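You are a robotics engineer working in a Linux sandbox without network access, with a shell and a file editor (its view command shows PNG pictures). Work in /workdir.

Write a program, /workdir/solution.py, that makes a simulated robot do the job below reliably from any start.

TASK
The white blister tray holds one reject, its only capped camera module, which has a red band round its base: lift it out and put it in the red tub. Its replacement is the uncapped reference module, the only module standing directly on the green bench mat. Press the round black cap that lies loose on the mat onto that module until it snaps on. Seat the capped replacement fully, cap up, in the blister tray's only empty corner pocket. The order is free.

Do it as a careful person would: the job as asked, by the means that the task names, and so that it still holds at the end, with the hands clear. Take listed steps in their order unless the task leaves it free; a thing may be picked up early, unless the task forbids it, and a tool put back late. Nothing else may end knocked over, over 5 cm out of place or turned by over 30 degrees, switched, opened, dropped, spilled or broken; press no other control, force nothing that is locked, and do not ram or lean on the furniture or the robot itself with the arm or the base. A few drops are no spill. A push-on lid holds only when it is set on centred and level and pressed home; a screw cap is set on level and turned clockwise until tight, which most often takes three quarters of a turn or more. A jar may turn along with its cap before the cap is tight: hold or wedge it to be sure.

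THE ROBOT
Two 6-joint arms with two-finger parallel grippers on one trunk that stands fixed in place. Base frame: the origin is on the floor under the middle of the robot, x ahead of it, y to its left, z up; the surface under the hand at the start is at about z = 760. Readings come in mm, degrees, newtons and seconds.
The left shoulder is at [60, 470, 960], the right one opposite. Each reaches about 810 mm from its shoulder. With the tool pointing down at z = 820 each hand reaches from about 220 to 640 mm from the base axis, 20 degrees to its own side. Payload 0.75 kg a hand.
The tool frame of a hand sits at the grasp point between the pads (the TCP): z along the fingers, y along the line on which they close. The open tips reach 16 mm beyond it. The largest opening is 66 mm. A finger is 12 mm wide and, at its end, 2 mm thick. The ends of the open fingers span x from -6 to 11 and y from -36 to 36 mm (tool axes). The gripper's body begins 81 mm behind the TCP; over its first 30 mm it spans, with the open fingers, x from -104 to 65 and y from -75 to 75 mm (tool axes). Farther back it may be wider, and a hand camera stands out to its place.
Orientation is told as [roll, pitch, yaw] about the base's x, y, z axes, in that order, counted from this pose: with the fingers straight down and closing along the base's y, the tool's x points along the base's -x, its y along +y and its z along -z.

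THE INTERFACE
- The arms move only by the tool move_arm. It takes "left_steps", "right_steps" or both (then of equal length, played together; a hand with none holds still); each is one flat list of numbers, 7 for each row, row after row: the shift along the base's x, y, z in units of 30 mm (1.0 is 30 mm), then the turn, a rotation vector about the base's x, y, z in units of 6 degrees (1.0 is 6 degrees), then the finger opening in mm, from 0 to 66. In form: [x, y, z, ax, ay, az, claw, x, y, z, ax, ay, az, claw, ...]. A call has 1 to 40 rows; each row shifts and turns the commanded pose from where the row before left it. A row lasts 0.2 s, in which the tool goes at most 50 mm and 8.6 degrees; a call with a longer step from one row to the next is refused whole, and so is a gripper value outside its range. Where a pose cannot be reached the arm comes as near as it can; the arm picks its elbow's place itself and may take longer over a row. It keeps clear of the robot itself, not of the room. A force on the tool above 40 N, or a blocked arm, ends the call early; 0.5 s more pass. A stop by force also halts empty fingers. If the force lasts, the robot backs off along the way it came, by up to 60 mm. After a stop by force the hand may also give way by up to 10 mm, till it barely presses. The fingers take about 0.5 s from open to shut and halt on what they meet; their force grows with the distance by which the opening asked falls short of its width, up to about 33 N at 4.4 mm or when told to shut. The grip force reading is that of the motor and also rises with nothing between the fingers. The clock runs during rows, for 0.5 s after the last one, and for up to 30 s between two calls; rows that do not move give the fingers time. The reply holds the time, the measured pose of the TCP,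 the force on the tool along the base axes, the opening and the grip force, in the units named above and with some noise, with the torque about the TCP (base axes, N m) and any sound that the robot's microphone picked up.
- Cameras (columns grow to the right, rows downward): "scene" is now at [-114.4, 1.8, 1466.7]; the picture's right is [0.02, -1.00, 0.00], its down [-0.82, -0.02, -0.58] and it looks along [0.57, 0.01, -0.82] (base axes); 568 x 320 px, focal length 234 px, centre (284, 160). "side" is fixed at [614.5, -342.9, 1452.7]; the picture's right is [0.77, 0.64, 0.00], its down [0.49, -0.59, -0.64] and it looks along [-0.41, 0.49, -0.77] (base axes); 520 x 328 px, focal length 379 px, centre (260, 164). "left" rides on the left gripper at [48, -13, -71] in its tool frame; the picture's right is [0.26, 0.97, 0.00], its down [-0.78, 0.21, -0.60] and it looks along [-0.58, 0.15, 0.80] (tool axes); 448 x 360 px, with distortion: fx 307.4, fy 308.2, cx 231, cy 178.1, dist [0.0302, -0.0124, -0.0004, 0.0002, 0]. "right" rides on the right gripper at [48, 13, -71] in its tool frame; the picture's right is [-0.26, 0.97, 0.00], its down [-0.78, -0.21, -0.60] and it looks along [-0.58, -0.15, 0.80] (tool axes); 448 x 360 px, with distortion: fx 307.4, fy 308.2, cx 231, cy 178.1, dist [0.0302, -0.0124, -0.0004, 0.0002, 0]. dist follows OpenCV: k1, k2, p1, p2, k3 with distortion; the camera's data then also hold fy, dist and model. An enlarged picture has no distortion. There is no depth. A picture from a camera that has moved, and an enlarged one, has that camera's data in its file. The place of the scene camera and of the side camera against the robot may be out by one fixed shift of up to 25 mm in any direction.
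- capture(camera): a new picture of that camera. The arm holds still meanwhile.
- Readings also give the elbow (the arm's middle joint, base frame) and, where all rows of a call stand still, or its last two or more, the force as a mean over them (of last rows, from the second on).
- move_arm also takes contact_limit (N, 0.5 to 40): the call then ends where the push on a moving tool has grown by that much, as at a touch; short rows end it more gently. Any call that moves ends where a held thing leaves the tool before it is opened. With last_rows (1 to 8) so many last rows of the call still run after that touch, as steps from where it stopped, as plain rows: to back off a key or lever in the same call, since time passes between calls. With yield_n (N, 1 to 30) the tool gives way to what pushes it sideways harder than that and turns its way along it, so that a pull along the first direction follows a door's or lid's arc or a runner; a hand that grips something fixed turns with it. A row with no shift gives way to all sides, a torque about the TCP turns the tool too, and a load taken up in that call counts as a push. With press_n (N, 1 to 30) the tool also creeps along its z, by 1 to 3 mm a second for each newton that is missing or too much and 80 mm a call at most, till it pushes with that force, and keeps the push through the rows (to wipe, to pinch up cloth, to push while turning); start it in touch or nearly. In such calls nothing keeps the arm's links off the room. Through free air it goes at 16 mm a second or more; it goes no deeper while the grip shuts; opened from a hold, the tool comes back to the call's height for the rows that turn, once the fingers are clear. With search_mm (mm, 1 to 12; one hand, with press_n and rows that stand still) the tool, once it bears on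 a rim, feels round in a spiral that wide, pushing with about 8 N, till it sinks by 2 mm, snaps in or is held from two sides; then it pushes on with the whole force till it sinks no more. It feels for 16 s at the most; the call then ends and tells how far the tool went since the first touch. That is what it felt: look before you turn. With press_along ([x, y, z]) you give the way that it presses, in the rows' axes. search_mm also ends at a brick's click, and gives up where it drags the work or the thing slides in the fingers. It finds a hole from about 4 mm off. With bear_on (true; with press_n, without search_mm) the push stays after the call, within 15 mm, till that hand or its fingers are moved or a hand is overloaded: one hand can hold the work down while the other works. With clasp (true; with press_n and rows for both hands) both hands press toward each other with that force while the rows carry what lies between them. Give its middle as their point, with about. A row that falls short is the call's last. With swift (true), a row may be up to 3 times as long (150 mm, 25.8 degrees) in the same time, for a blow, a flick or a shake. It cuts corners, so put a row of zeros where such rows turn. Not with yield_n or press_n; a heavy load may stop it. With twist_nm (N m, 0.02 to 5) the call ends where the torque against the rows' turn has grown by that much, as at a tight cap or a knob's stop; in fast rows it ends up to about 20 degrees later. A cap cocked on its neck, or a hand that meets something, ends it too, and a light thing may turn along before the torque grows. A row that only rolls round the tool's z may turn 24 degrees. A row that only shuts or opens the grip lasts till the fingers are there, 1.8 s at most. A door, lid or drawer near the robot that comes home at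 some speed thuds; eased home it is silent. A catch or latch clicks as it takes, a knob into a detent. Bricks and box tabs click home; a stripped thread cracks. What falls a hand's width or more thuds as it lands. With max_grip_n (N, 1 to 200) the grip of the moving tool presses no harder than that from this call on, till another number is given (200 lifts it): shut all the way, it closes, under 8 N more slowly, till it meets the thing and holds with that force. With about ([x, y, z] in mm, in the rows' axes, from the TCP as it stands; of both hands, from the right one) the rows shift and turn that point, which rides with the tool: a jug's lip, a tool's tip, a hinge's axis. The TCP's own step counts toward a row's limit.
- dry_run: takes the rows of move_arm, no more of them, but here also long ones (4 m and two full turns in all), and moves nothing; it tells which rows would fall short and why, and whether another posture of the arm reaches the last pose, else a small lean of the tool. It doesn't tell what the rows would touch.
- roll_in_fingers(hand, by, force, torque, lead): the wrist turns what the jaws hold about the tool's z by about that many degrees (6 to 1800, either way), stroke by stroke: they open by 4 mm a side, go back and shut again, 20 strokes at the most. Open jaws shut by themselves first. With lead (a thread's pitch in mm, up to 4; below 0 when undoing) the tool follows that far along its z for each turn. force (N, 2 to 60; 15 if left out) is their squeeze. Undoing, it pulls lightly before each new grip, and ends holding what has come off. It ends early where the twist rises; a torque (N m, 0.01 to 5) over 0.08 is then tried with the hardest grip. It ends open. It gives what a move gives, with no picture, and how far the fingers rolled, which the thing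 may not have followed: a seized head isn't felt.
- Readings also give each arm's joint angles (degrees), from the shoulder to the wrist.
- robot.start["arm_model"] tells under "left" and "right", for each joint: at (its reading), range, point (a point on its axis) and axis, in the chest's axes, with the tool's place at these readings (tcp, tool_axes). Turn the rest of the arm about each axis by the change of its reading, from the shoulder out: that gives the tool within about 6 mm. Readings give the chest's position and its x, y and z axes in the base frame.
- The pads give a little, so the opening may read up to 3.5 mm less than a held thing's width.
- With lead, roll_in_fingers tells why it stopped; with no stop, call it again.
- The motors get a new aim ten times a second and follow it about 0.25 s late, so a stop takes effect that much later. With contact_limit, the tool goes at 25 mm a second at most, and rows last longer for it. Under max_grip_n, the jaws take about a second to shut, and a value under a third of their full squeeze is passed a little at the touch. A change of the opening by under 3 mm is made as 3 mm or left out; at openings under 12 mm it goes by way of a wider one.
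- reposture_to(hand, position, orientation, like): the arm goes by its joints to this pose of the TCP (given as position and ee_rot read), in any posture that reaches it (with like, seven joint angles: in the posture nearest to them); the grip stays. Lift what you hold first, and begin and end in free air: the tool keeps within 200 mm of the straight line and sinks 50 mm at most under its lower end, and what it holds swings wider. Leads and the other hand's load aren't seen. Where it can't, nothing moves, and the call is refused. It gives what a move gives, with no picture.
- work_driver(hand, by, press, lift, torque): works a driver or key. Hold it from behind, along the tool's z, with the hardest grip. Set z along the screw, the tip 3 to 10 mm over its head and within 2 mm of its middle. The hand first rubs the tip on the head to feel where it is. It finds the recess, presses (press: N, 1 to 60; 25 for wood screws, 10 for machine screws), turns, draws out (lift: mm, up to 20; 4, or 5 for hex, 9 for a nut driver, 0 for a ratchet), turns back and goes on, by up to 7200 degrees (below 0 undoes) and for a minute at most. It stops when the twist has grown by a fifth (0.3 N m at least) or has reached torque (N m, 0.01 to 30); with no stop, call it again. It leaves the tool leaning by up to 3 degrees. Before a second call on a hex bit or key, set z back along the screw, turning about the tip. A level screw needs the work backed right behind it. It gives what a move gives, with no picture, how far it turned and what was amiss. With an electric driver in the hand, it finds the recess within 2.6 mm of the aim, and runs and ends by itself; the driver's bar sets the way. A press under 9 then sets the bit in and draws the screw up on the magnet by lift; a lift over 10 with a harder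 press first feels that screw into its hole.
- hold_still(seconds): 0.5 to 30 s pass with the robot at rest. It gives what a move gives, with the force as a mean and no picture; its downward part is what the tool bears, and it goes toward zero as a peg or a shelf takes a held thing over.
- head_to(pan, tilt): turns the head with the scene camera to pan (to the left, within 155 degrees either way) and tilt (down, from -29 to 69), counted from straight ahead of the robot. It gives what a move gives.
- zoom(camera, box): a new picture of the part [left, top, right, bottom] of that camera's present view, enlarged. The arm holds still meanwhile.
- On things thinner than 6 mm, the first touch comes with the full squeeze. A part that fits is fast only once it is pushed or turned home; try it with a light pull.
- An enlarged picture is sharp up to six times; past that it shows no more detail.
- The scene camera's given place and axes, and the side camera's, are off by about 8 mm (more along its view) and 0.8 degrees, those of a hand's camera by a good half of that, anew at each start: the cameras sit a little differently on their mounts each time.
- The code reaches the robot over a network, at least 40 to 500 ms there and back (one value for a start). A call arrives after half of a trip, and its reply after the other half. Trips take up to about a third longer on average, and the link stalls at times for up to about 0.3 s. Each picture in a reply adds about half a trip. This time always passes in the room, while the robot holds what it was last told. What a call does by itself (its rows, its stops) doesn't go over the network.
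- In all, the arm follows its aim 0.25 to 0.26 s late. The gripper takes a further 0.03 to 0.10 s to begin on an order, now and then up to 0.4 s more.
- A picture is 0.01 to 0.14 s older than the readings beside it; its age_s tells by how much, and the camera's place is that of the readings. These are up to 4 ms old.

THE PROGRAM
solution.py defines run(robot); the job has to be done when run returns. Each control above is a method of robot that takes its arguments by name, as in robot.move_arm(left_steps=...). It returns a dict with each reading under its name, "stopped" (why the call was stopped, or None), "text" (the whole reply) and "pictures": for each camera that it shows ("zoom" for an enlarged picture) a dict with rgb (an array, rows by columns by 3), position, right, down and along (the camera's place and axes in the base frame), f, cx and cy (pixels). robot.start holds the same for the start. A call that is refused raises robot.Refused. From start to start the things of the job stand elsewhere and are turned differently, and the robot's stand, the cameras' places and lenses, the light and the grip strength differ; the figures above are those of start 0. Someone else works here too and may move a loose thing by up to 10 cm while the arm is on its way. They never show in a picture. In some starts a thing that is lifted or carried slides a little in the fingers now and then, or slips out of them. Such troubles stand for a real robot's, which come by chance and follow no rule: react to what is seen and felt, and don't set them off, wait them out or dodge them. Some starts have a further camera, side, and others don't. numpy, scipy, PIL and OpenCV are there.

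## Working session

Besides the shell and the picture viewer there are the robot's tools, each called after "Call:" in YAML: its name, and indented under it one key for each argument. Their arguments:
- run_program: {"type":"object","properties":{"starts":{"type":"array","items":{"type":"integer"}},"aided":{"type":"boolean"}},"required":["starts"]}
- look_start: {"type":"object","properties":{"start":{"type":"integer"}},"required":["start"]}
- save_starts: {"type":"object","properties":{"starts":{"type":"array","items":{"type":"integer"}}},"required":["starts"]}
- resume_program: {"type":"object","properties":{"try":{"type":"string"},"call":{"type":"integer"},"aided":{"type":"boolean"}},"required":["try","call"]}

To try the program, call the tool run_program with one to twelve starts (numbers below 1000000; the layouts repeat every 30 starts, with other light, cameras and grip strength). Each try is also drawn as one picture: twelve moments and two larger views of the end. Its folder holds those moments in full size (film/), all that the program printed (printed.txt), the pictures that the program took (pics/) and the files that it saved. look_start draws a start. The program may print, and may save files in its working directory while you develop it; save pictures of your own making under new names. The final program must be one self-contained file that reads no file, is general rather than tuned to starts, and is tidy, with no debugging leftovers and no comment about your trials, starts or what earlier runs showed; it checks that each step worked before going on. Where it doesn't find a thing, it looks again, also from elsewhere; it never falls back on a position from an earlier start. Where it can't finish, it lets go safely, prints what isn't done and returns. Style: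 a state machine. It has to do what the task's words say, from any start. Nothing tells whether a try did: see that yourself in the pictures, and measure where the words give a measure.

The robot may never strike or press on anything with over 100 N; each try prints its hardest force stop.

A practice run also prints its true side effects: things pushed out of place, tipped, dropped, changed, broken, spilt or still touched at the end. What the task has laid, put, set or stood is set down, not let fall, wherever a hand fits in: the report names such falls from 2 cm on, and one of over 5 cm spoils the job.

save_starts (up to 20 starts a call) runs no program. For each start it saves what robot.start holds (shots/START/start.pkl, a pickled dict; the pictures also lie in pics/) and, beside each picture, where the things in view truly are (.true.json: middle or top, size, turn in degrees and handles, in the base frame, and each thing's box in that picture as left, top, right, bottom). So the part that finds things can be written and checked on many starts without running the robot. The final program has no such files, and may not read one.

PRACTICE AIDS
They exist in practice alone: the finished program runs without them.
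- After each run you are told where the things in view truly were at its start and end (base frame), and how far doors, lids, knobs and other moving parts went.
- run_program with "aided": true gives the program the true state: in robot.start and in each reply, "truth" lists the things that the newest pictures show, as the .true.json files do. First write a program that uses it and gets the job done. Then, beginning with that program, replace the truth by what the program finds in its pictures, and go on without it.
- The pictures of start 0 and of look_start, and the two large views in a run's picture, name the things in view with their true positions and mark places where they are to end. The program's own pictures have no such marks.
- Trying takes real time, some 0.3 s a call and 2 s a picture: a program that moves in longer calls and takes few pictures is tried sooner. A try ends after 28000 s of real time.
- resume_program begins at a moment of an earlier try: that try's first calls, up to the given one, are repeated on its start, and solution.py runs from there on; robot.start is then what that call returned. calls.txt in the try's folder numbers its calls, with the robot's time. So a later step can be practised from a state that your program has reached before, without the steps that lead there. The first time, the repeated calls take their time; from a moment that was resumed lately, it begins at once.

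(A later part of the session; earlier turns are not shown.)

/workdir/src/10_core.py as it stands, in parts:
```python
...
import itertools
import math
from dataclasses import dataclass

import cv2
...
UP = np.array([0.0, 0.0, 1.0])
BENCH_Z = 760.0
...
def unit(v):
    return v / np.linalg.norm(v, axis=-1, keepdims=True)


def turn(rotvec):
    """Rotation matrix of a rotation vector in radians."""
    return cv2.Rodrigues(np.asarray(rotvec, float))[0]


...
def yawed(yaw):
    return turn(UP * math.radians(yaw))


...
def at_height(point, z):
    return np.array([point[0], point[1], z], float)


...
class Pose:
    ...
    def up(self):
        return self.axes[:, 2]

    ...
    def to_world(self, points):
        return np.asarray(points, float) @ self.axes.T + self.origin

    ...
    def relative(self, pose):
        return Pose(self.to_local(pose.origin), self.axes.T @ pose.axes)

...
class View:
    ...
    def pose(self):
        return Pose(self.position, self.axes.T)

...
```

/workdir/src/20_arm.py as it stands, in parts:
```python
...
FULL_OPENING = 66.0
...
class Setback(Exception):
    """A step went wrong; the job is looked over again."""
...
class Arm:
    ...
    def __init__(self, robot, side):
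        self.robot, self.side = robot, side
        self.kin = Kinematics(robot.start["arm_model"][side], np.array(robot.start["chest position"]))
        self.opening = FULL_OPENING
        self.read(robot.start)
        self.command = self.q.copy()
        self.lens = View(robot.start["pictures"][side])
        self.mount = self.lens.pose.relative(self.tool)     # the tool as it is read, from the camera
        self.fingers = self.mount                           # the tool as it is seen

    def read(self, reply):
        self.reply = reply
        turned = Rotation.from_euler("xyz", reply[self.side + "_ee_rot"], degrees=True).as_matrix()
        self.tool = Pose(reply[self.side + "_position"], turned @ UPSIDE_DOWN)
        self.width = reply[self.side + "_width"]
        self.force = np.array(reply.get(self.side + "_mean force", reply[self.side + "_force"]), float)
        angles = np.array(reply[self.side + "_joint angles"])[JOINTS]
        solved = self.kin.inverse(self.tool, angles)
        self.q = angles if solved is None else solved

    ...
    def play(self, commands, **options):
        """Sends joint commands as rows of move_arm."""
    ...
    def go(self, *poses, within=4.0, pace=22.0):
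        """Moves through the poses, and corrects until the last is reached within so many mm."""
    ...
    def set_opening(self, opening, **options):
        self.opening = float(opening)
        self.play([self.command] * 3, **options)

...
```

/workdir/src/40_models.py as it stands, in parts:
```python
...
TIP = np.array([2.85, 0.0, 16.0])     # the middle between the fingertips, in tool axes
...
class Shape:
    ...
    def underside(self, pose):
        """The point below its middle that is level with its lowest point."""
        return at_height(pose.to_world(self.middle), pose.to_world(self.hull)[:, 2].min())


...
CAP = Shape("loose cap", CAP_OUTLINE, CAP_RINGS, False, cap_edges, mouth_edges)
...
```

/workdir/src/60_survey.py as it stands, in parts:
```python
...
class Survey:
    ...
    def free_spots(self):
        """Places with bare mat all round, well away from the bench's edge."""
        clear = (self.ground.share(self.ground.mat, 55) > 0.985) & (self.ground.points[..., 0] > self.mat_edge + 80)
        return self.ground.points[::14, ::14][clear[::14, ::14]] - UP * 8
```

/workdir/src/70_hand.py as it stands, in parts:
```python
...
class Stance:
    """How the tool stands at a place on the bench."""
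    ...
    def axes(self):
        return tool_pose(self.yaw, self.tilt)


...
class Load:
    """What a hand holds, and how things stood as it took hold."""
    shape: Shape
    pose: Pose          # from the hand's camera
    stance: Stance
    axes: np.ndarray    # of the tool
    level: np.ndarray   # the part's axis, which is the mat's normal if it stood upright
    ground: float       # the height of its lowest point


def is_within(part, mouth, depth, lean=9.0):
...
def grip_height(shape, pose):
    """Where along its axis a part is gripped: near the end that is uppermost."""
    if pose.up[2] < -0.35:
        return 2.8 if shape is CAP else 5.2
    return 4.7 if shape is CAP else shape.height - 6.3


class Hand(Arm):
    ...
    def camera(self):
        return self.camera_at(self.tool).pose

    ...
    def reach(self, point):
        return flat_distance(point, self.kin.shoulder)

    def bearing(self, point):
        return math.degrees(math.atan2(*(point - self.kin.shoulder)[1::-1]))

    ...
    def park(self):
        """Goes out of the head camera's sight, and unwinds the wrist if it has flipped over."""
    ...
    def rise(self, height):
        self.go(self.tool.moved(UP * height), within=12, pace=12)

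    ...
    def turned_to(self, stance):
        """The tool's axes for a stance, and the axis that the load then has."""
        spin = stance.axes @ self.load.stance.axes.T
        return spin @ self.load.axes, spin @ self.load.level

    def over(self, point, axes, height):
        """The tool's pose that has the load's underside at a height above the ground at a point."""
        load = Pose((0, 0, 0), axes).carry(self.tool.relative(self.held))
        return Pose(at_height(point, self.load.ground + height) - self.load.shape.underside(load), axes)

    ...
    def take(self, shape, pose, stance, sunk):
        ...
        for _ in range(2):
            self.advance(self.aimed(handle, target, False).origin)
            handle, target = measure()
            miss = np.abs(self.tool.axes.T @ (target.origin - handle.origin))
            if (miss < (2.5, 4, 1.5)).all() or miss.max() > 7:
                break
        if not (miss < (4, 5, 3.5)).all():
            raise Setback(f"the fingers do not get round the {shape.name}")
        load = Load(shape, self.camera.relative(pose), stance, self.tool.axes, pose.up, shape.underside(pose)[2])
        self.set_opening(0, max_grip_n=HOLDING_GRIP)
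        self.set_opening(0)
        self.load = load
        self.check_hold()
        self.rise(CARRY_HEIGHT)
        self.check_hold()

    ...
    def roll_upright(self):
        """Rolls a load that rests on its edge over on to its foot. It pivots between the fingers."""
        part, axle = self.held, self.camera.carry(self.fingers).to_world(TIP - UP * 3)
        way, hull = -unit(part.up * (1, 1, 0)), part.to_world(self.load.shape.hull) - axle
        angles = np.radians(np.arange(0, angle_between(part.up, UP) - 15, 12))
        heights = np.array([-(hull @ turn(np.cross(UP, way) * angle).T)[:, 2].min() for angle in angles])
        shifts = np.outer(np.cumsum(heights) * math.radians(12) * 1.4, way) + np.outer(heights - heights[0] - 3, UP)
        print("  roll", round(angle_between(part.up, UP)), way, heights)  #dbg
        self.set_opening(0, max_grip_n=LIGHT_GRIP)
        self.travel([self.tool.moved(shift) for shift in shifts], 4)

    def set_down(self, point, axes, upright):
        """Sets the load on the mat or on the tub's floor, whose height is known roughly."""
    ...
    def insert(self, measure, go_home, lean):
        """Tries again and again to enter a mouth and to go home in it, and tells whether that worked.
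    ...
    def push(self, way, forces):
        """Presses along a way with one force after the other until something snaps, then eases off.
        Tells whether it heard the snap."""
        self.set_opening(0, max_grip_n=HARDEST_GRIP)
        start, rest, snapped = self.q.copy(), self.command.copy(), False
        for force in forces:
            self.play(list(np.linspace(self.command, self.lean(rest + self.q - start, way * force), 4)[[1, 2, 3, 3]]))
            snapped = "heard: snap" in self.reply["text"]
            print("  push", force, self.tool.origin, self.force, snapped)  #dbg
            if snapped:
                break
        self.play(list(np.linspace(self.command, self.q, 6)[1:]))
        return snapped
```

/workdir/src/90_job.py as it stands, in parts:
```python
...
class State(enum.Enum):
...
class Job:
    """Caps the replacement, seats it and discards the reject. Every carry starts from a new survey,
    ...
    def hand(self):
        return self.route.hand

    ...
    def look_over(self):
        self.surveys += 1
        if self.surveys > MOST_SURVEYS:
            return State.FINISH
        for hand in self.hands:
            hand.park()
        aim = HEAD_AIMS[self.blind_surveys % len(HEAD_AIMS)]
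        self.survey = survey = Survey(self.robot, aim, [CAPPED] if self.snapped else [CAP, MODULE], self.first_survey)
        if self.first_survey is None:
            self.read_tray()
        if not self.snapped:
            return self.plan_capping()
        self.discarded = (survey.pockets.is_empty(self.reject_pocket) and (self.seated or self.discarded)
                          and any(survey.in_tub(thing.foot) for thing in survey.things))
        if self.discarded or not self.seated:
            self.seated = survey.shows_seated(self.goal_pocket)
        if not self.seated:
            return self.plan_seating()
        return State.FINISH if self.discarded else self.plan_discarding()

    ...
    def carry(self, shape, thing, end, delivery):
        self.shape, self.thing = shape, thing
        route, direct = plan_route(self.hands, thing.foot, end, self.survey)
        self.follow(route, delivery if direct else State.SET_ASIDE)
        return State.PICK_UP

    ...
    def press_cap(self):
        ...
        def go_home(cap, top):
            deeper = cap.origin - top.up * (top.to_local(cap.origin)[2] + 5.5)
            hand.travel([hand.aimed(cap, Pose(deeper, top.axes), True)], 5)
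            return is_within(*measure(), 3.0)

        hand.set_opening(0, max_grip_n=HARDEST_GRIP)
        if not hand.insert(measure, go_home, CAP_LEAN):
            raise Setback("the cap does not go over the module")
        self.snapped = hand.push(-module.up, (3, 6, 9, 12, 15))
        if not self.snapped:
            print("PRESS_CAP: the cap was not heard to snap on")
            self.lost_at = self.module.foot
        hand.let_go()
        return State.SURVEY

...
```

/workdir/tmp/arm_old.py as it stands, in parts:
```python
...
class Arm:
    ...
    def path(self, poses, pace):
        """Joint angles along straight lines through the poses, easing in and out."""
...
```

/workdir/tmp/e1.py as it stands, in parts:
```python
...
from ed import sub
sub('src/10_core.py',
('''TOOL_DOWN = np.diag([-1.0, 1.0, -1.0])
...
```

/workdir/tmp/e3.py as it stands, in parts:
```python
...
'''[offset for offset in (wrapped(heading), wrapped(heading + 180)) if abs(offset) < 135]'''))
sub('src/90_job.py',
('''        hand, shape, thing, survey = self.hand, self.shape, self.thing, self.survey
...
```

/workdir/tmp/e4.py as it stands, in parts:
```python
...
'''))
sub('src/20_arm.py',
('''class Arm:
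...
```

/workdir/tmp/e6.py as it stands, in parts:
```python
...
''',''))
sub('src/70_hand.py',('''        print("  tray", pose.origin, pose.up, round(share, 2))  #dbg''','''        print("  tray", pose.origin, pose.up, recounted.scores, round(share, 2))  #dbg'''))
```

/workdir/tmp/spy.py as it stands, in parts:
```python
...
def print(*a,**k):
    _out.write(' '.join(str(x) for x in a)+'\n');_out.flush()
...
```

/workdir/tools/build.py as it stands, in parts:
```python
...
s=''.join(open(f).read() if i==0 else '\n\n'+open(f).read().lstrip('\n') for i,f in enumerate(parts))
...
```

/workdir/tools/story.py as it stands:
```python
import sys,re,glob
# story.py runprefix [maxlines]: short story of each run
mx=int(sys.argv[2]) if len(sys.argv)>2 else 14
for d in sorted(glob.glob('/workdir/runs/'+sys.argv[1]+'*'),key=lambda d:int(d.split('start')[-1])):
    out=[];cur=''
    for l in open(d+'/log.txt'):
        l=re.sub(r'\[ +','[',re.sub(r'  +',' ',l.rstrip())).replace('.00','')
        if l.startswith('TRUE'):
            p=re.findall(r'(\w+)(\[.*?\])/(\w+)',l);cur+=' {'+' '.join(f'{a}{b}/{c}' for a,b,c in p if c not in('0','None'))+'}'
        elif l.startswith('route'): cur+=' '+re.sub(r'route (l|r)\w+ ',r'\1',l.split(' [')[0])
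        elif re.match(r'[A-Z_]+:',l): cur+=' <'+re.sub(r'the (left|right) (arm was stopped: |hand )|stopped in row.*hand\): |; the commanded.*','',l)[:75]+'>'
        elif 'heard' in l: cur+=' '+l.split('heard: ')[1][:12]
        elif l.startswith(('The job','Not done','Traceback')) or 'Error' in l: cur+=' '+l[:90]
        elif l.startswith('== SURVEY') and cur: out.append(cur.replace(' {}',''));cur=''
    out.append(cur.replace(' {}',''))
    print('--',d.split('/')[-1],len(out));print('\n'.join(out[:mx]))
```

```bash
cd /workdir; grep -h -A1 -B1 "heard" runs/031_start74/calls.txt | head -3 | cut -c1-200; python3 - <<'E'
import sys;sys.path.insert(0,'tools');from ed import sub
sub('src/70_hand.py',('''    """Where along its axis a part is gripped: near the end that is uppermost."""
    if pose.up[2] < -0.35:
        return 2.8 if shape is CAP else 5.2
    return 4.7 if shape is CAP else shape.height - 6.3
''','''    """Where along its axis a part is gripped: near the end that is uppermost. A module that lies
    on its side is taken by its base, since it rolls upright most easily about that."""
    if shape is CAP:
        return 2.8 if pose.up[2] < -0.35 else 4.7
    return 5.2 if pose.up[2] < 0.22 else shape.height - 6.3
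'''),('''    ground: float       # the height of its lowest point
''','''    ground: float       # the height of its lowest point
    grip: np.ndarray    # the point between the fingers, in the part's axes
'''),('''        load = Load(shape, self.camera.relative(pose), stance, self.tool.axes, pose.up, shape.underside(pose)[2])
''','''        ground = shape.underside(pose)[2]
        load = Load(shape, self.camera.relative(pose), stance, self.tool.axes, pose.up, ground, grip.origin)
'''),('''        part, axle = self.held, self.camera.carry(self.fingers).to_world(TIP - UP * 3)
        way, hull = -unit(part.up * (1, 1, 0)), part.to_world(self.load.shape.hull) - axle
''','''        part = self.held
        way, hull = -unit(part.up * (1, 1, 0)), (self.load.shape.hull - self.load.grip) @ part.axes.T
'''),('''            snapped = "heard: snap" in self.reply["text"]
            print("  push", force, self.tool.origin, self.force, snapped)  #dbg
            if snapped:
                break
        self.play(list(np.linspace(self.command, self.q, 6)[1:]))
        return snapped
''','''            print("  push", force, self.tool.origin, self.force, self.cap_sound)  #dbg
            if self.cap_sound == "snap":
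                break
        self.play(list(np.linspace(self.command, self.q, 6)[1:]))
'''),('''        start, rest, snapped = self.q.copy(), self.command.copy(), False
''','''        start, rest = self.q.copy(), self.command.copy()
'''),('''until something snaps, then eases off.
        Tells whether it heard the snap."""''','''until something snaps, then eases off."""'''))
sub('src/20_arm.py',('''        self.opening = FULL_OPENING
''','''        self.opening = FULL_OPENING
        self.cap_sound = None       # the latest "snap" of a cap going on or "pop" of one coming off
'''),('''        self.width = reply[self.side + "_width"]
''','''        self.width = reply[self.side + "_width"]
        for heard in re.findall(r"heard:.*\\b(snap|pop)\\b", reply.get("text", "")):
            self.cap_sound = heard
'''))
sub('src/10_core.py',('import math\n','import math\nimport re\n'))
sub('src/90_job.py',('''        self.snapped = hand.push(-module.up, (3, 6, 9, 12, 15))
''','''        hand.push(-module.up, (3, 6, 9, 12, 15))
        self.snapped = hand.cap_sound == "snap"
'''),('''        for hand in self.hands:
            hand.park()
        aim''','''        for hand in self.hands:
            if hand.cap_sound == "pop" and not self.seated:
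                self.snapped, self.lost_at = False, at_height(hand.tool.origin - hand.shift, BENCH_Z)
            hand.cap_sound = None
            hand.park()
        aim'''))
E
cat > tmp/expS.py <<'E'
import os
_rng=np.random.default_rng(int.from_bytes(os.urandom(4),'little'))
_n=[0]
def _seat2(self):
    _n[0]+=1
    h=self.hand
    if _n[0]>3: h.set_down(self.route.start.place+h.shift,h.load.axes,True);return State.DONE
    sp=[s for s in self.survey.free_spots() if h.reach(s)<640 and -150<s[1]<260 and s[0]<540]
    p=sp[_rng.integers(len(sp))];axes,_=h.turned_to(Stance(p,h.bearing(p),self.route.start.tilt));p=p+h.shift
    print('drop at',p)
    try:
        h.go(h.over(p,axes,46),within=10)
        h.go(h.over(p,turn(yawed(h.bearing(p))[:,0]*_rng.choice([-1,1])*0.9+yawed(h.bearing(p))[:,1]*_rng.uniform(-.4,0))@axes,36),within=10)
    except OutOfReach: pass
    h.set_opening(45);h.rise(15);h.set_opening(0)
    raise Setback('INJECTED')
Job.seat=_seat2
MOST_SURVEYS=14
E
python3 tools/build.py tmp/expS.py tmp/spy.py
```

```text
(no output)
```

Call:
run_program:
  starts: [122,134,127,130]
  aided: true

```text
start 122: the program ran to its end; ended at 1209 s after 621 calls; force stops 0; side effects: none; picture: runs/033_start122/film.png
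truly, at the start (base frame, mm): red-banded reject module middle [482.0, -203.0, 771.0], turned -90.0 degrees; reject tub middle [369.0, -6.0, 777.0], turned 95.0 degrees; reference module middle [496.0, 7.0, 770.0], turned 145.0 degrees; fourth end pocket top [482.0, -136.0, 761.0], turned 90.0 degrees; camera module middle [481.0, -305.0, 771.0], turned 89.0 degrees; camera module middle [482.0, -270.0, 771.0], turned 90.0 degrees; round cap middle [482.0, -203.0, 778.0], turned -90.0 degrees; camera module middle [516.0, -304.0, 771.0], turned 85.0 degrees; camera module middle [516.0, -271.0, 771.0], turned 88.0 degrees; camera module middle [550.0, -305.0, 771.0], turned 97.0 degrees; camera module middle [550.0, -271.0, 771.0], turned 93.0 degrees; camera module middle [549.0, -237.0, 771.0], turned 98.0 degrees; camera module middle [550.0, -204.0, 771.0], turned 88.0 degrees; camera module middle [583.0, -304.0, 771.0], turned 86.0 degrees; camera module middle [584.0, -271.0, 771.0], turned 90.0 degrees; camera module middle [583.0, -237.0, 771.0], turned 98.0 degrees
truly, at the end (base frame, mm): reject tub middle [369.0, -6.0, 777.0], turned 95.0 degrees; reference module middle [510.0, -31.0, 773.0], turned 169.0 degrees; fourth end pocket top [482.0, -136.0, 761.0], turned 90.0 degrees; camera module middle [481.0, -305.0, 771.0], turned 89.0 degrees; camera module middle [482.0, -270.0, 771.0], turned 90.0 degrees; camera module middle [516.0, -304.0, 771.0], turned 85.0 degrees; round cap middle [482.0, -203.0, 778.0], turned -90.0 degrees; camera module middle [516.0, -271.0, 771.0], turned 88.0 degrees; camera module middle [550.0, -305.0, 771.0], turned 97.0 degrees; camera module middle [550.0, -271.0, 771.0], turned 93.0 degrees; camera module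 middle [549.0, -237.0, 771.0], turned 98.0 degrees; camera module middle [583.0, -304.0, 771.0], turned 86.0 degrees; camera module middle [550.0, -204.0, 771.0], turned 88.0 degrees; camera module middle [584.0, -271.0, 771.0], turned 90.0 degrees; camera module middle [583.0, -237.0, 771.0], turned 98.0 degrees; camera module middle [550.0, -170.0, 771.0], turned 90.0 degrees

start 134: the program ran to its end; ended at 949 s after 542 calls; force stops 4, the hardest at 40 N; side effects: none; picture: runs/033_start134/film.png
truly, at the start (base frame, mm): red-banded reject module middle [432.0, -203.0, 771.0], turned -90.0 degrees; reject tub middle [340.0, 25.0, 777.0], turned 96.0 degrees; reference module middle [399.0, 130.0, 770.0], turned 165.0 degrees; fourth end pocket top [432.0, -136.0, 761.0], turned 90.0 degrees; round cap middle [470.0, 80.0, 766.0], turned -90.0 degrees; round cap middle [432.0, -203.0, 778.0], turned -90.0 degrees; camera module middle [432.0, -270.0, 771.0], turned 90.0 degrees; camera module middle [431.0, -305.0, 771.0], turned 89.0 degrees; camera module middle [500.0, -170.0, 771.0], turned 90.0 degrees; camera module middle [466.0, -271.0, 771.0], turned 88.0 degrees; camera module middle [499.0, -136.0, 771.0], turned 91.0 degrees; camera module middle [500.0, -204.0, 771.0], turned 88.0 degrees; camera module middle [499.0, -237.0, 771.0], turned 98.0 degrees; camera module middle [466.0, -304.0, 771.0], turned 85.0 degrees; camera module middle [500.0, -271.0, 771.0], turned 93.0 degrees; camera module middle [534.0, -169.0, 771.0], turned 90.0 degrees
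truly, at the end (base frame, mm): red-banded reject module middle [431.0, -208.0, 771.0], turned -89.0 degrees; reject tub middle [340.0, 25.0, 777.0], turned 96.0 degrees; reference module middle [467.0, -34.0, 770.0], turned 79.0 degrees; fourth end pocket top [430.0, -141.0, 761.0], turned 91.0 degrees; round cap middle [467.0, -34.0, 777.0], turned -178.0 degrees; camera module middle [498.0, -140.0, 771.0], turned 92.0 degrees; camera module middle [531.0, -139.0, 771.0], turned 90.0 degrees; camera module middle [566.0, -139.0, 771.0], turned 86.0 degrees; camera module middle [499.0, -174.0, 771.0], turned 91.0 degrees; camera module middle [533.0, -172.0, 771.0], turned 91.0 degrees; camera module middle [599.0, -138.0, 771.0], turned 97.0 degrees; camera module middle [567.0, -172.0, 771.0], turned 90.0 degrees; round cap middle [431.0, -208.0, 778.0], turned -89.0 degrees; camera module middle [499.0, -207.0, 771.0], turned 89.0 degrees; round cap middle [657.0, -51.0, 785.0], turned 80.0 degrees; camera module middle [532.0, -207.0, 771.0], turned 96.0 degrees

start 127: the program ran to its end; ended at 374 s after 247 calls; force stops 1, the hardest at 40 N; side effects: none; picture: runs/033_start127/film.png
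truly, at the start (base frame, mm): red-banded reject module middle [432.0, -153.0, 771.0], turned -90.0 degrees; reject tub middle [345.0, 36.0, 777.0], turned 151.0 degrees; reference module middle [463.0, -21.0, 770.0], turned -51.0 degrees; fourth end pocket top [432.0, -86.0, 761.0], turned 90.0 degrees; round cap middle [470.0, 130.0, 766.0], turned -90.0 degrees; round cap middle [432.0, -153.0, 778.0], turned -90.0 degrees; camera module middle [432.0, -220.0, 771.0], turned 90.0 degrees; camera module middle [499.0, -86.0, 771.0], turned 91.0 degrees; camera module middle [431.0, -255.0, 771.0], turned 89.0 degrees; camera module middle [466.0, -221.0, 771.0], turned 88.0 degrees; camera module middle [533.0, -86.0, 771.0], turned 89.0 degrees; camera module middle [500.0, -120.0, 771.0], turned 90.0 degrees; camera module middle [500.0, -154.0, 771.0], turned 88.0 degrees; camera module middle [466.0, -254.0, 771.0], turned 85.0 degrees; camera module middle [499.0, -187.0, 771.0], turned 98.0 degrees; camera module middle [500.0, -221.0, 771.0], turned 93.0 degrees
truly, at the end (base frame, mm): red-banded reject module middle [432.0, -153.0, 771.0], turned -90.0 degrees; reject tub middle [345.0, 36.0, 777.0], turned 151.0 degrees; reference module middle [503.0, 34.0, 770.0], turned -43.0 degrees; fourth end pocket top [432.0, -86.0, 761.0], turned 90.0 degrees; round cap middle [503.0, 34.0, 777.0], turned -81.0 degrees; camera module middle [499.0, -86.0, 771.0], turned 91.0 degrees; camera module middle [533.0, -86.0, 771.0], turned 89.0 degrees; camera module middle [567.0, -86.0, 771.0], turned 85.0 degrees; camera module middle [500.0, -120.0, 771.0], turned 90.0 degrees; camera module middle [534.0, -119.0, 771.0], turned 90.0 degrees; camera module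 middle [601.0, -86.0, 771.0], turned 96.0 degrees; round cap middle [657.0, -1.0, 785.0], turned 80.0 degrees; camera module middle [657.0, -1.0, 778.0], turned 80.0 degrees; camera module middle [567.0, -120.0, 771.0], turned 90.0 degrees; round cap middle [664.0, 34.0, 785.0], turned -150.0 degrees; camera module middle [664.0, 34.0, 778.0], turned -150.0 degrees

start 130: the program ran to its end; ended at 332 s after 208 calls; force stops 0; side effects: none; picture: runs/033_start130/film.png
truly, at the start (base frame, mm): red-banded reject module middle [382.0, -103.0, 771.0], turned -90.0 degrees; reject tub middle [335.0, 94.0, 777.0], turned -175.0 degrees; reference module middle [469.0, 133.0, 770.0], turned -152.0 degrees; fourth end pocket top [382.0, -36.0, 761.0], turned 90.0 degrees; round cap middle [382.0, -103.0, 778.0], turned -90.0 degrees; camera module middle [382.0, -170.0, 771.0], turned 90.0 degrees; camera module middle [381.0, -204.0, 771.0], turned 89.0 degrees; camera module middle [416.0, -171.0, 771.0], turned 88.0 degrees; camera module middle [416.0, -204.0, 771.0], turned 85.0 degrees; camera module middle [449.0, -137.0, 771.0], turned 98.0 degrees; camera module middle [450.0, -171.0, 771.0], turned 93.0 degrees; round cap middle [420.0, 180.0, 766.0], turned -90.0 degrees; camera module middle [450.0, -104.0, 771.0], turned 88.0 degrees; camera module middle [450.0, -205.0, 771.0], turned 97.0 degrees; camera module middle [450.0, -70.0, 771.0], turned 90.0 degrees; camera module middle [483.0, -137.0, 771.0], turned 98.0 degrees
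truly, at the end (base frame, mm): red-banded reject module middle [382.0, -103.0, 771.0], turned -90.0 degrees; reject tub middle [278.0, 84.0, 777.0], turned -176.0 degrees; reference module middle [396.0, 133.0, 770.0], turned -161.0 degrees; fourth end pocket top [382.0, -36.0, 761.0], turned 90.0 degrees; round cap middle [396.0, 133.0, 777.0], turned -93.0 degrees; camera module middle [449.0, -36.0, 771.0], turned 91.0 degrees; camera module middle [483.0, -36.0, 771.0], turned 89.0 degrees; camera module middle [517.0, -36.0, 771.0], turned 85.0 degrees; camera module middle [450.0, -70.0, 771.0], turned 90.0 degrees; round cap middle [614.0, 84.0, 785.0], turned -150.0 degrees; camera module middle [484.0, -69.0, 771.0], turned 90.0 degrees; camera module middle [614.0, 84.0, 778.0], turned -150.0 degrees; round cap middle [607.0, 49.0, 785.0], turned 80.0 degrees; camera module middle [607.0, 49.0, 778.0], turned 80.0 degrees; camera module middle [551.0, -36.0, 771.0], turned 96.0 degrees; round cap middle [382.0, -103.0, 778.0], turned -90.0 degrees
```

```bash
cd /workdir; python3 tools/story.py 033 15 | cut -c1-200; grep -l Traceback runs/033*/log.txt; grep -h "  roll" runs/033*/log.txt | cut -c1-30 | tr '\n' ' '
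```

```text
-- 033_start122 15
 l2.1 PRESS_CAP snap
 r3.3 SEAT Traceback (most recent call last): ValueError: high <= 0 <SEAT: high <= 0>
 r0.4 SEAT Traceback (most recent call last): ValueError: high <= 0 <SEAT: high <= 0>
 r5.4 SEAT <SEAT: INJECTED>
 r1.6 SEAT {ref[540 -29 773]/90} r34.1 SET_ASIDE
 r5.2 SEAT {ref[491 18 773]/90} r16.1 SET_ASIDE
 r0.0 SEAT {ref[498 -62 773]/90} r12.6 SET_ASIDE
 r1.6 SEAT {ref[557 -40 773]/90} r19.6 SET_ASIDE
 r1.3 SEAT {ref[499 -16 773]/90} r14.6 SET_ASIDE
 r0.2 SEAT {ref[541 -70 773]/90} r12.8 SET_ASIDE
 r0.4 SEAT {ref[499 -30 773]/90} r13.7 SET_ASIDE
 r0.5 SEAT {ref[552 -62 773]/90} r14.4 SET_ASIDE
 r0.3 SEAT {ref[500 -34 773]/90} r13.2 SET_ASIDE
 r0.5 SEAT {ref[555 -62 773]/90} r14.9 SET_ASIDE
 {ref[510 -31 773]/90} Not done: the replacement is not seated in the corner pocket; the reject is not in the tub
-- 033_start127 7
 l0.9 PRESS_CAP snap
 r0.0 SEAT Traceback (most recent call last): ValueError: high <= 0 <SEAT: high <= 0>
 r2.5 SEAT Traceback (most recent call last): ValueError: high <= 0 <SEAT: high <= 0>
 l1.2 SET_ASIDE
 r0.5 SEAT Traceback (most recent call last): ValueError: high <= 0 <SEAT: high <= 0> <RECOVER: the right arm cannot reach [511 42 821]> <LET_GO: the right arm cannot reach [510 33 888]>
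 <SURVEY: the force on the tool passed its limit at 40 N (the readings are fr>
 r4.9 SEAT
-- 033_start130 5
 l0.1 PRESS_CAP snap
 l0.0 SEAT <SEAT: INJECTED>
 l0.1 SEAT <SEAT: INJECTED>
 l0.0 SEAT <SEAT: INJECTED>
 l0.1 SEAT
-- 033_start134 14
 l0.0 PRESS_CAP snap
 l0.5 SET_ASIDE
 r1.2 SEAT <SEAT: INJECTED>
 r0.5 SEAT <SEAT: INJECTED>
 r3.6 SEAT {rou[407 -13 773]/90 ref[414 -15 773]/90} l22.1 SET_ASIDE pop
 l0.0 PRESS_CAP snap
 l0.5 SET_ASIDE
 r1.5 SEAT <SEAT: INJECTED>
 r0.1 SEAT {rou[533 -60 766]/180 ref[533 -60 772]/180} r8.7 SET_ASIDE
 r0.9 SEAT {rou[458 -83 772]/90 ref[463 -88 772]/90} r16.6 SET_ASIDE <SET_ASIDE: the force on the tool passed its limit at 40 N (the readings are> <RECOVER: the force on the tool passed its limit at 4
 r0.1 SEAT {rou[525 -60 772]/90 ref[529 -54 772]/90} r8.5 SET_ASIDE
 r0.0 SEAT {rou[468 -49 772]/90 ref[473 -44 772]/90} r15.1 SET_ASIDE
 l1.3 SET_ASIDE {rou[476 44 772]/90 ref[478 51 772]/90} r12.3 SET_ASIDE
 r0.0 SEAT
runs/033_start122/log.txt
runs/033_start127/log.txt
  roll 83 [-0.66 -0.75 -0.00]    roll 82 [-0.74 -0.67 -0.00]    roll 74 [-0.76 -0.65 -0.00]    roll 91 [-0.23 -0.97  0.00]    roll 81 [-0.78 -0.63 -0.00]    roll 82 [-0.26 -0.97 -0.00]    roll 81 [-0.79 -0.62 -0.00]    roll 82 [-0.26 -0.97 -0.00]    roll 80 [-0.79 -0.61 -0.00]    roll 82 [-0.26 -0.97 -0.00]    roll 53 [ 0.40 -0.92 -0.00]    roll 126 [ 0.70 -0.71  0.00]   roll 79 [ 0.69  0.72 -0.00]    roll 70 [ 0.69  0.73 -0.00]    roll 92 [ 0.17  0.98  0.00]    roll 69 [ 0.64  0.77 -0.00]  
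```

```bash
cd /workdir; ls; wc -l src/*; cat tools/build.py; diff -r src src_bak_030 | wc -l
```

```text
pics
runs
shots
solution.py
src
src_bak_026
src_bak_030
start0
tmp
tools
  197 src/10_core.py
  177 src/20_arm.py
  160 src/30_fit.py
  240 src/40_models.py
  208 src/50_find.py
  127 src/60_survey.py
  381 src/70_hand.py
  134 src/80_plan.py
  314 src/90_job.py
 1938 total
import sys,glob,re
final=sys.argv[1:]==['final']
parts=sorted(glob.glob('/workdir/src/*.py'))+([] if final else sys.argv[1:])
s=''.join(open(f).read() if i==0 else '\n\n'+open(f).read().lstrip('\n') for i,f in enumerate(parts))
if final: s=''.join(l for l in s.splitlines(True) if not l.rstrip().endswith('#dbg'))
open('/workdir/solution.py','w').write(s)
compile(s,'solution.py','exec')
359
```

```bash
cd /workdir; cat src/10_core.py src/20_arm.py
```

```text
"""Caps the reference module, seats it in the blister tray and puts the reject in the red tub.

The job is a state machine (class Job, at the end). The head camera surveys the bench before each
carry, which also checks the carry before. The fine work is steered by the camera on the hand: edge
models of the fingers, the parts and the tray are fitted to its pictures, so that the errors of the
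arm's readings drop out. After any setback the hand sets down what it holds and the job is looked
over again.
"""

import contextlib
import copy
import enum
import itertools
import math
import re
from dataclasses import dataclass

import cv2
import numpy as np
from scipy import ndimage
from scipy.spatial.transform import Rotation

# ---------------------------------------------------------------------------
# Geometry (mm, degrees, base frame)
# ---------------------------------------------------------------------------

UP = np.array([0.0, 0.0, 1.0])
BENCH_Z = 760.0
UPSIDE_DOWN = np.diag([-1.0, 1.0, -1.0])    # the axes of a tool that points straight down


def unit(v):
    return v / np.linalg.norm(v, axis=-1, keepdims=True)


def turn(rotvec):
    """Rotation matrix of a rotation vector in radians."""
    return cv2.Rodrigues(np.asarray(rotvec, float))[0]


def turn_between(first, second):
    """Rotation vector, in radians, that takes one orientation to another."""
    return Rotation.from_matrix(second @ first.T).as_rotvec()


def swing(a, b):
    """The least rotation that takes the direction a to the direction b."""
    axis = np.cross(a, b)
    size = np.linalg.norm(axis)
    return np.eye(3) if size < 1e-9 else turn(axis / size * math.atan2(size, a @ b))


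def angle_between(a, b):
    return math.degrees(math.atan2(np.linalg.norm(np.cross(a, b)), a @ b))


def tool_pose(yaw, tilt):
    """Tool axes with a level closing line and the fingers leaning toward yaw."""
    return Rotation.from_euler("ZY", [yaw, -tilt], degrees=True).as_matrix() @ UPSIDE_DOWN


def yawed(yaw):
    return turn(UP * math.radians(yaw))


def wrapped(angle):
    return (angle + 180) % 360 - 180


def at_height(point, z):
    return np.array([point[0], point[1], z], float)


def flat_distance(a, b):
    return math.hypot(a[0] - b[0], a[1] - b[1])


def level_grid(xs, ys, z):
    """Points of a level grid, as an array of rows by columns by 3."""
    return np.stack(np.meshgrid(xs, ys, [z], indexing="ij"), -1)[:, :, 0]


class Pose:
    """Place and axes of a thing; its third axis points up."""

    def __init__(self, origin, axes=None):
        self.origin = np.array(origin, float)
        self.axes = np.eye(3) if axes is None else axes

    @property
    def up(self):
        return self.axes[:, 2]

    @property
    def yaw(self):
        return math.degrees(math.atan2(self.axes[1, 0], self.axes[0, 0]))

    def to_world(self, points):
        return np.asarray(points, float) @ self.axes.T + self.origin

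    def to_local(self, points):
        return (np.asarray(points, float) - self.origin) @ self.axes

    def carry(self, local):
        """The pose in the world of one that is given in this frame."""
        return Pose(self.to_world(local.origin), self.axes @ local.axes)

    def relative(self, pose):
        return Pose(self.to_local(pose.origin), self.axes.T @ pose.axes)

    def moved(self, shift):
        return Pose(self.origin + shift, self.axes)


class View:
    """A picture with its camera, free of lens distortion."""

    def __init__(self, picture):
        self.position = np.array(picture["position"], float)
        u, _, v = np.linalg.svd(np.array([picture[k] for k in ("right", "down", "along")], float))
        self.axes = u @ v
        self.f, self.cx, self.cy = picture["f"], picture["cx"], picture["cy"]
        rgb = np.ascontiguousarray(picture["rgb"], np.uint8)
        self.height, self.width = rgb.shape[:2]
        if picture.get("dist") is not None:
            lens = np.array([[self.f, 0, self.cx], [0, picture.get("fy", self.f), self.cy], [0, 0, 1]])
            ideal = np.array([[self.f, 0, self.cx], [0, self.f, self.cy], [0, 0, 1]])
            grid = cv2.initUndistortRectifyMap(lens, np.array(picture["dist"], float), None, ideal,
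                                               (self.width, self.height), cv2.CV_32FC1)
            rgb = cv2.remap(rgb, *grid, cv2.INTER_CUBIC, borderMode=cv2.BORDER_REPLICATE)
        self.rgb = rgb
        self.slopes = {}
        self.hidden = np.zeros(rgb.shape[:2], np.uint8)

    @property
    def pose(self):
        return Pose(self.position, self.axes.T)

    def placed(self, pose):
        """The same camera somewhere else, to work out where things will show."""
        camera = copy.copy(self)
        camera.position, camera.axes = pose.origin, pose.axes.T
        return camera

    def cover(self, solids):
        """Mask of what convex solids, given by their corners, cover."""
        mask = np.zeros_like(self.hidden)
        for corners in solids:
            pixels = np.clip(self.project(corners), -5000, 5000).astype(np.int32)
            cv2.fillConvexPoly(mask, cv2.convexHull(pixels), 255)
        return mask

    def without(self, solids):
        """The same picture with all hidden that the solids cover."""
        view = copy.copy(self)
        view.hidden = self.hidden | self.cover(solids)
        return view

    def blurred_slopes(self, sigma):
        """Slopes of brightness and greenness to the right and downward, scaled to the blur."""
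        if sigma not in self.slopes:
            image = shades(self, sigma)
            self.slopes[sigma] = np.dstack([cv2.Sobel(image, -1, *way) for way in ((1, 0), (0, 1))]) * (sigma / 8)
        return self.slopes[sigma]

    def depth(self, points):
        return (np.asarray(points, float) - self.position) @ self.axes[2]

    def project(self, points):
        local = (np.asarray(points, float) - self.position) @ self.axes.T
        return local[..., :2] / np.maximum(local[..., 2:], 1.0) * self.f + (self.cx, self.cy)

    def rays(self, pixels):
        xy = (np.asarray(pixels, float) - (self.cx, self.cy)) / self.f
        return np.concatenate([xy, np.ones_like(xy[..., :1])], -1) @ self.axes

    def on_plane(self, pixels, z):
        rays = self.rays(pixels)
        return self.position + rays * ((z - self.position[2]) / rays[..., 2:])

    def inside(self, pixels, margin=0):
        u, v = pixels[..., 0], pixels[..., 1]
        return (u >= margin) & (u <= self.width - 1 - margin) & (v >= margin) & (v <= self.height - 1 - margin)

    def clear(self, pixels, margin=0):
        """Which pixels are within the picture and not marked as hidden."""
        return self.inside(pixels, margin) & (sample(self.hidden, pixels) == 0)

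    def box_round(self, point, radius):
        """Zoom box that holds a ball round the point."""
        u, v = self.project(point)
        half_h = min(max(radius * self.f / max(self.depth(point), 1.0), self.height / 12), self.height / 2)
        half_w = half_h * self.width / self.height
        u, v = np.clip(u, half_w, self.width - half_w), np.clip(v, half_h, self.height - half_h)
        return [max(0, int(u - half_w)), max(0, int(v - half_h)),
                min(self.width, int(u + half_w)), min(self.height, int(v + half_h))]


# ---------------------------------------------------------------------------
# Arms
# ---------------------------------------------------------------------------

JOINTS = [0, 1, 3, 4, 5, 6]                                  # the six that move
DEAD_BAND = np.array([0.17, 1.05, 0.36, 0.06, 0.06, 0.06])  # degrees by which friction makes a joint trail
STIFFNESS = np.array([2.4, 2.4, 2.4, 0.8, 0.8, 0.4])        # N m for each degree
FULL_OPENING = 66.0


class Kinematics:
    def __init__(self, model, chest):
        self.home = np.array(model["at"])[JOINTS]
        self.low, self.high = np.array(model["range"])[JOINTS].T
        self.points = np.array(model["point"])[JOINTS] + chest
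        self.axes = unit(np.array(model["axis"])[JOINTS])
        self.tcp = np.array(model["tcp"]) + chest
        u, _, v = np.linalg.svd(np.array(model["tool_axes"]).T)
        self.tool = u @ v
        self.shoulder = self.points[1]

    def forward(self, q):
        """Pose of the tool and its Jacobian at the joint angles q."""
        rot, shift, axes, points = np.eye(3), np.zeros(3), [], []
        for axis, point, angle in zip(self.axes, self.points, np.radians(q - self.home)):
            axes.append(rot @ axis)
            points.append(rot @ point + shift)
            step = turn(axis * angle)
            shift = shift + rot @ (point - step @ point)
            rot = rot @ step
        tcp, axes = rot @ self.tcp + shift, np.array(axes)
        return Pose(tcp, rot @ self.tool), np.vstack([np.cross(axes, tcp - np.array(points)).T, axes.T])

    def inverse(self, goal, seed):
        """Joint angles near the seed for a pose, or None if it is out of reach."""
        q = np.array(seed, float)
        weight = np.array([1, 1, 1, 200, 200, 200.0])
        for _ in range(40):
            pose, jacobian = self.forward(q)
            miss = np.r_[goal.origin - pose.origin, turn_between(pose.axes, goal.axes)] * weight
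            if np.abs(miss).max() < 0.005:
                return q
            jacobian = jacobian * weight[:, None]
            step = np.degrees(np.linalg.solve(jacobian.T @ jacobian + 4 * np.eye(6), jacobian.T @ miss))
            q += step * min(1.0, 20 / np.abs(step).max())
        return None


class Setback(Exception):
    """A step went wrong; the job is looked over again."""


class OutOfSight(Setback):
    """A thing is not seen where it should be."""


class OutOfReach(Setback):
    """A move was not begun, since the arm cannot make it."""


class Arm:
    """One arm, moved so that its joints' friction is made up for."""

    def __init__(self, robot, side):
        self.robot, self.side = robot, side
        self.kin = Kinematics(robot.start["arm_model"][side], np.array(robot.start["chest position"]))
        self.opening = FULL_OPENING
        self.cap_sound = None       # the latest "snap" of a cap going on or "pop" of one coming off
        self.read(robot.start)
        self.command = self.q.copy()
        self.lens = View(robot.start["pictures"][side])
        self.mount = self.lens.pose.relative(self.tool)     # the tool as it is read, from the camera
        self.fingers = self.mount                           # the tool as it is seen

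    def read(self, reply):
        self.reply = reply
        turned = Rotation.from_euler("xyz", reply[self.side + "_ee_rot"], degrees=True).as_matrix()
        self.tool = Pose(reply[self.side + "_position"], turned @ UPSIDE_DOWN)
        self.width = reply[self.side + "_width"]
        for heard in re.findall(r"heard:.*\b(snap|pop)\b", reply.get("text", "")):
            self.cap_sound = heard
        self.force = np.array(reply.get(self.side + "_mean force", reply[self.side + "_force"]), float)
        angles = np.array(reply[self.side + "_joint angles"])[JOINTS]
        solved = self.kin.inverse(self.tool, angles)
        self.q = angles if solved is None else solved

    def solve(self, pose, seed):
        q = self.kin.inverse(pose, seed)
        if q is None:
            raise OutOfReach(f"the {self.side} arm cannot reach {np.round(pose.origin)}")
        return q

    def play(self, commands, **options):
        """Sends joint commands as rows of move_arm."""
        pose, rows = self.kin.forward(self.command)[0], []
        for q in commands:
            following = self.kin.forward(q)[0]
            shift, spin = following.origin - pose.origin, np.degrees(turn_between(pose.axes, following.axes))
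            parts = int(max(np.linalg.norm(shift) / 48, np.linalg.norm(spin) / 8.2)) + 1
            rows += [[*(shift / parts / 30), *(spin / parts / 6), self.opening]] * parts
            pose = following
        self.command = commands[-1]
        for first in range(0, len(rows), 40):
            steps = [float(x) for row in rows[first:first + 40] for x in row]
            self.read(self.robot.move_arm(**{self.side + "_steps": steps}, **options))
            if self.reply["stopped"]:
                self.command = self.q.copy()
                raise Setback(f"the {self.side} arm was stopped: {self.reply['stopped']}")

    def travel(self, poses, pace):
        """Leads the joints along straight lines through the poses, at so many mm a row."""
        pose, q, commands = self.tool, self.q, []
        anchor, lead = q, np.clip(self.command - q, -DEAD_BAND, DEAD_BAND)
        for goal in poses:
            shift, spin = goal.origin - pose.origin, turn_between(pose.axes, goal.axes)
            count = int(max(np.linalg.norm(shift) / pace, np.degrees(np.linalg.norm(spin)) / 4.5)) + 1
            shares = np.arange(1, count + 1) / count
            if count > 2:
                shares = np.r_[0.4 / count, shares[:-1], 1 - 0.3 / count, 1.0]
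            for share in shares:
                q = self.solve(Pose(pose.origin + shift * share, turn(spin * share) @ pose.axes), q)
                moving = np.abs(q - anchor) > 0.08
                lead, anchor = np.where(moving, np.sign(q - anchor) * DEAD_BAND, lead), np.where(moving, q, anchor)
                commands.append(q + lead)
            pose = goal
        self.play(commands + commands[-1:])
        self.command = self.q + lead

    def go(self, *poses, within=4.0, pace=22.0):
        """Moves through the poses, and corrects until the last is reached within so many mm."""
        goal = poses[-1]
        self.travel(poses, pace)
        for _ in range(4):
            miss = np.linalg.norm(goal.origin - self.tool.origin)
            skew = math.degrees(np.linalg.norm(turn_between(self.tool.axes, goal.axes)))
            if miss < within and skew < 0.3 + within / 3:
                break
            if miss > 40:
                raise Setback(f"the {self.side} arm fell short of {np.round(goal.origin)}")
            self.travel([goal], pace)

    def advance(self, point, pace=5.0):
        """Goes on to a point without turning. It is exact while every joint keeps its way."""
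        pose, shift = self.kin.forward(self.command)[0], point - self.tool.origin
        count = max(1, int(np.linalg.norm(shift) / pace))
        commands = [self.solve(pose.moved(shift * (k + 1) / count), self.command) for k in range(count)]
        self.play(commands + commands[-1:])
        F = yawed(self.bearing(point)).T; print("    adv", self.side, F @ shift, F @ (self.tool.origin - point), round(self.reach(point)))  #dbg

    def sink(self, shift):
        """Goes on straight down by a few mm. The base joint and the elbow, which hardly have to
        move for that, are left without lead, or they would creep on."""
        lead = (self.command - self.q) * (0, 1, 0.15, 1, 1, 1)
        steps = [self.solve(self.tool.moved(shift * share), self.q) + lead for share in (0.0, 0.5, 1.0)]
        point = self.tool.origin + shift  #dbg
        self.play(steps + steps[-1:])
        F = yawed(self.bearing(point)).T; print("    snk", self.side, F @ shift, F @ (self.tool.origin - point), round(self.reach(point)))  #dbg

    def lean(self, rest, force):
        """The command that makes the tool push with a force, from a command that pushes with none."""
        jacobian = self.kin.forward(self.q)[1]
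        return rest + (jacobian[:3].T @ force) / 1000 / STIFFNESS

    def set_opening(self, opening, **options):
        self.opening = float(opening)
        self.play([self.command] * 3, **options)

    def camera_at(self, tool):
        return self.lens.placed(tool.carry(self.mount.relative(Pose((0, 0, 0)))))

    def look(self, point=None, radius=None):
        """A picture from the hand's camera, enlarged round a point if one is given."""
        if point is None:
            return View(self.robot.capture(camera=self.side)["pictures"][self.side])
        box = self.camera_at(self.tool).box_round(point, radius)
        return View(self.robot.zoom(camera=self.side, box=box)["pictures"]["zoom"])
```

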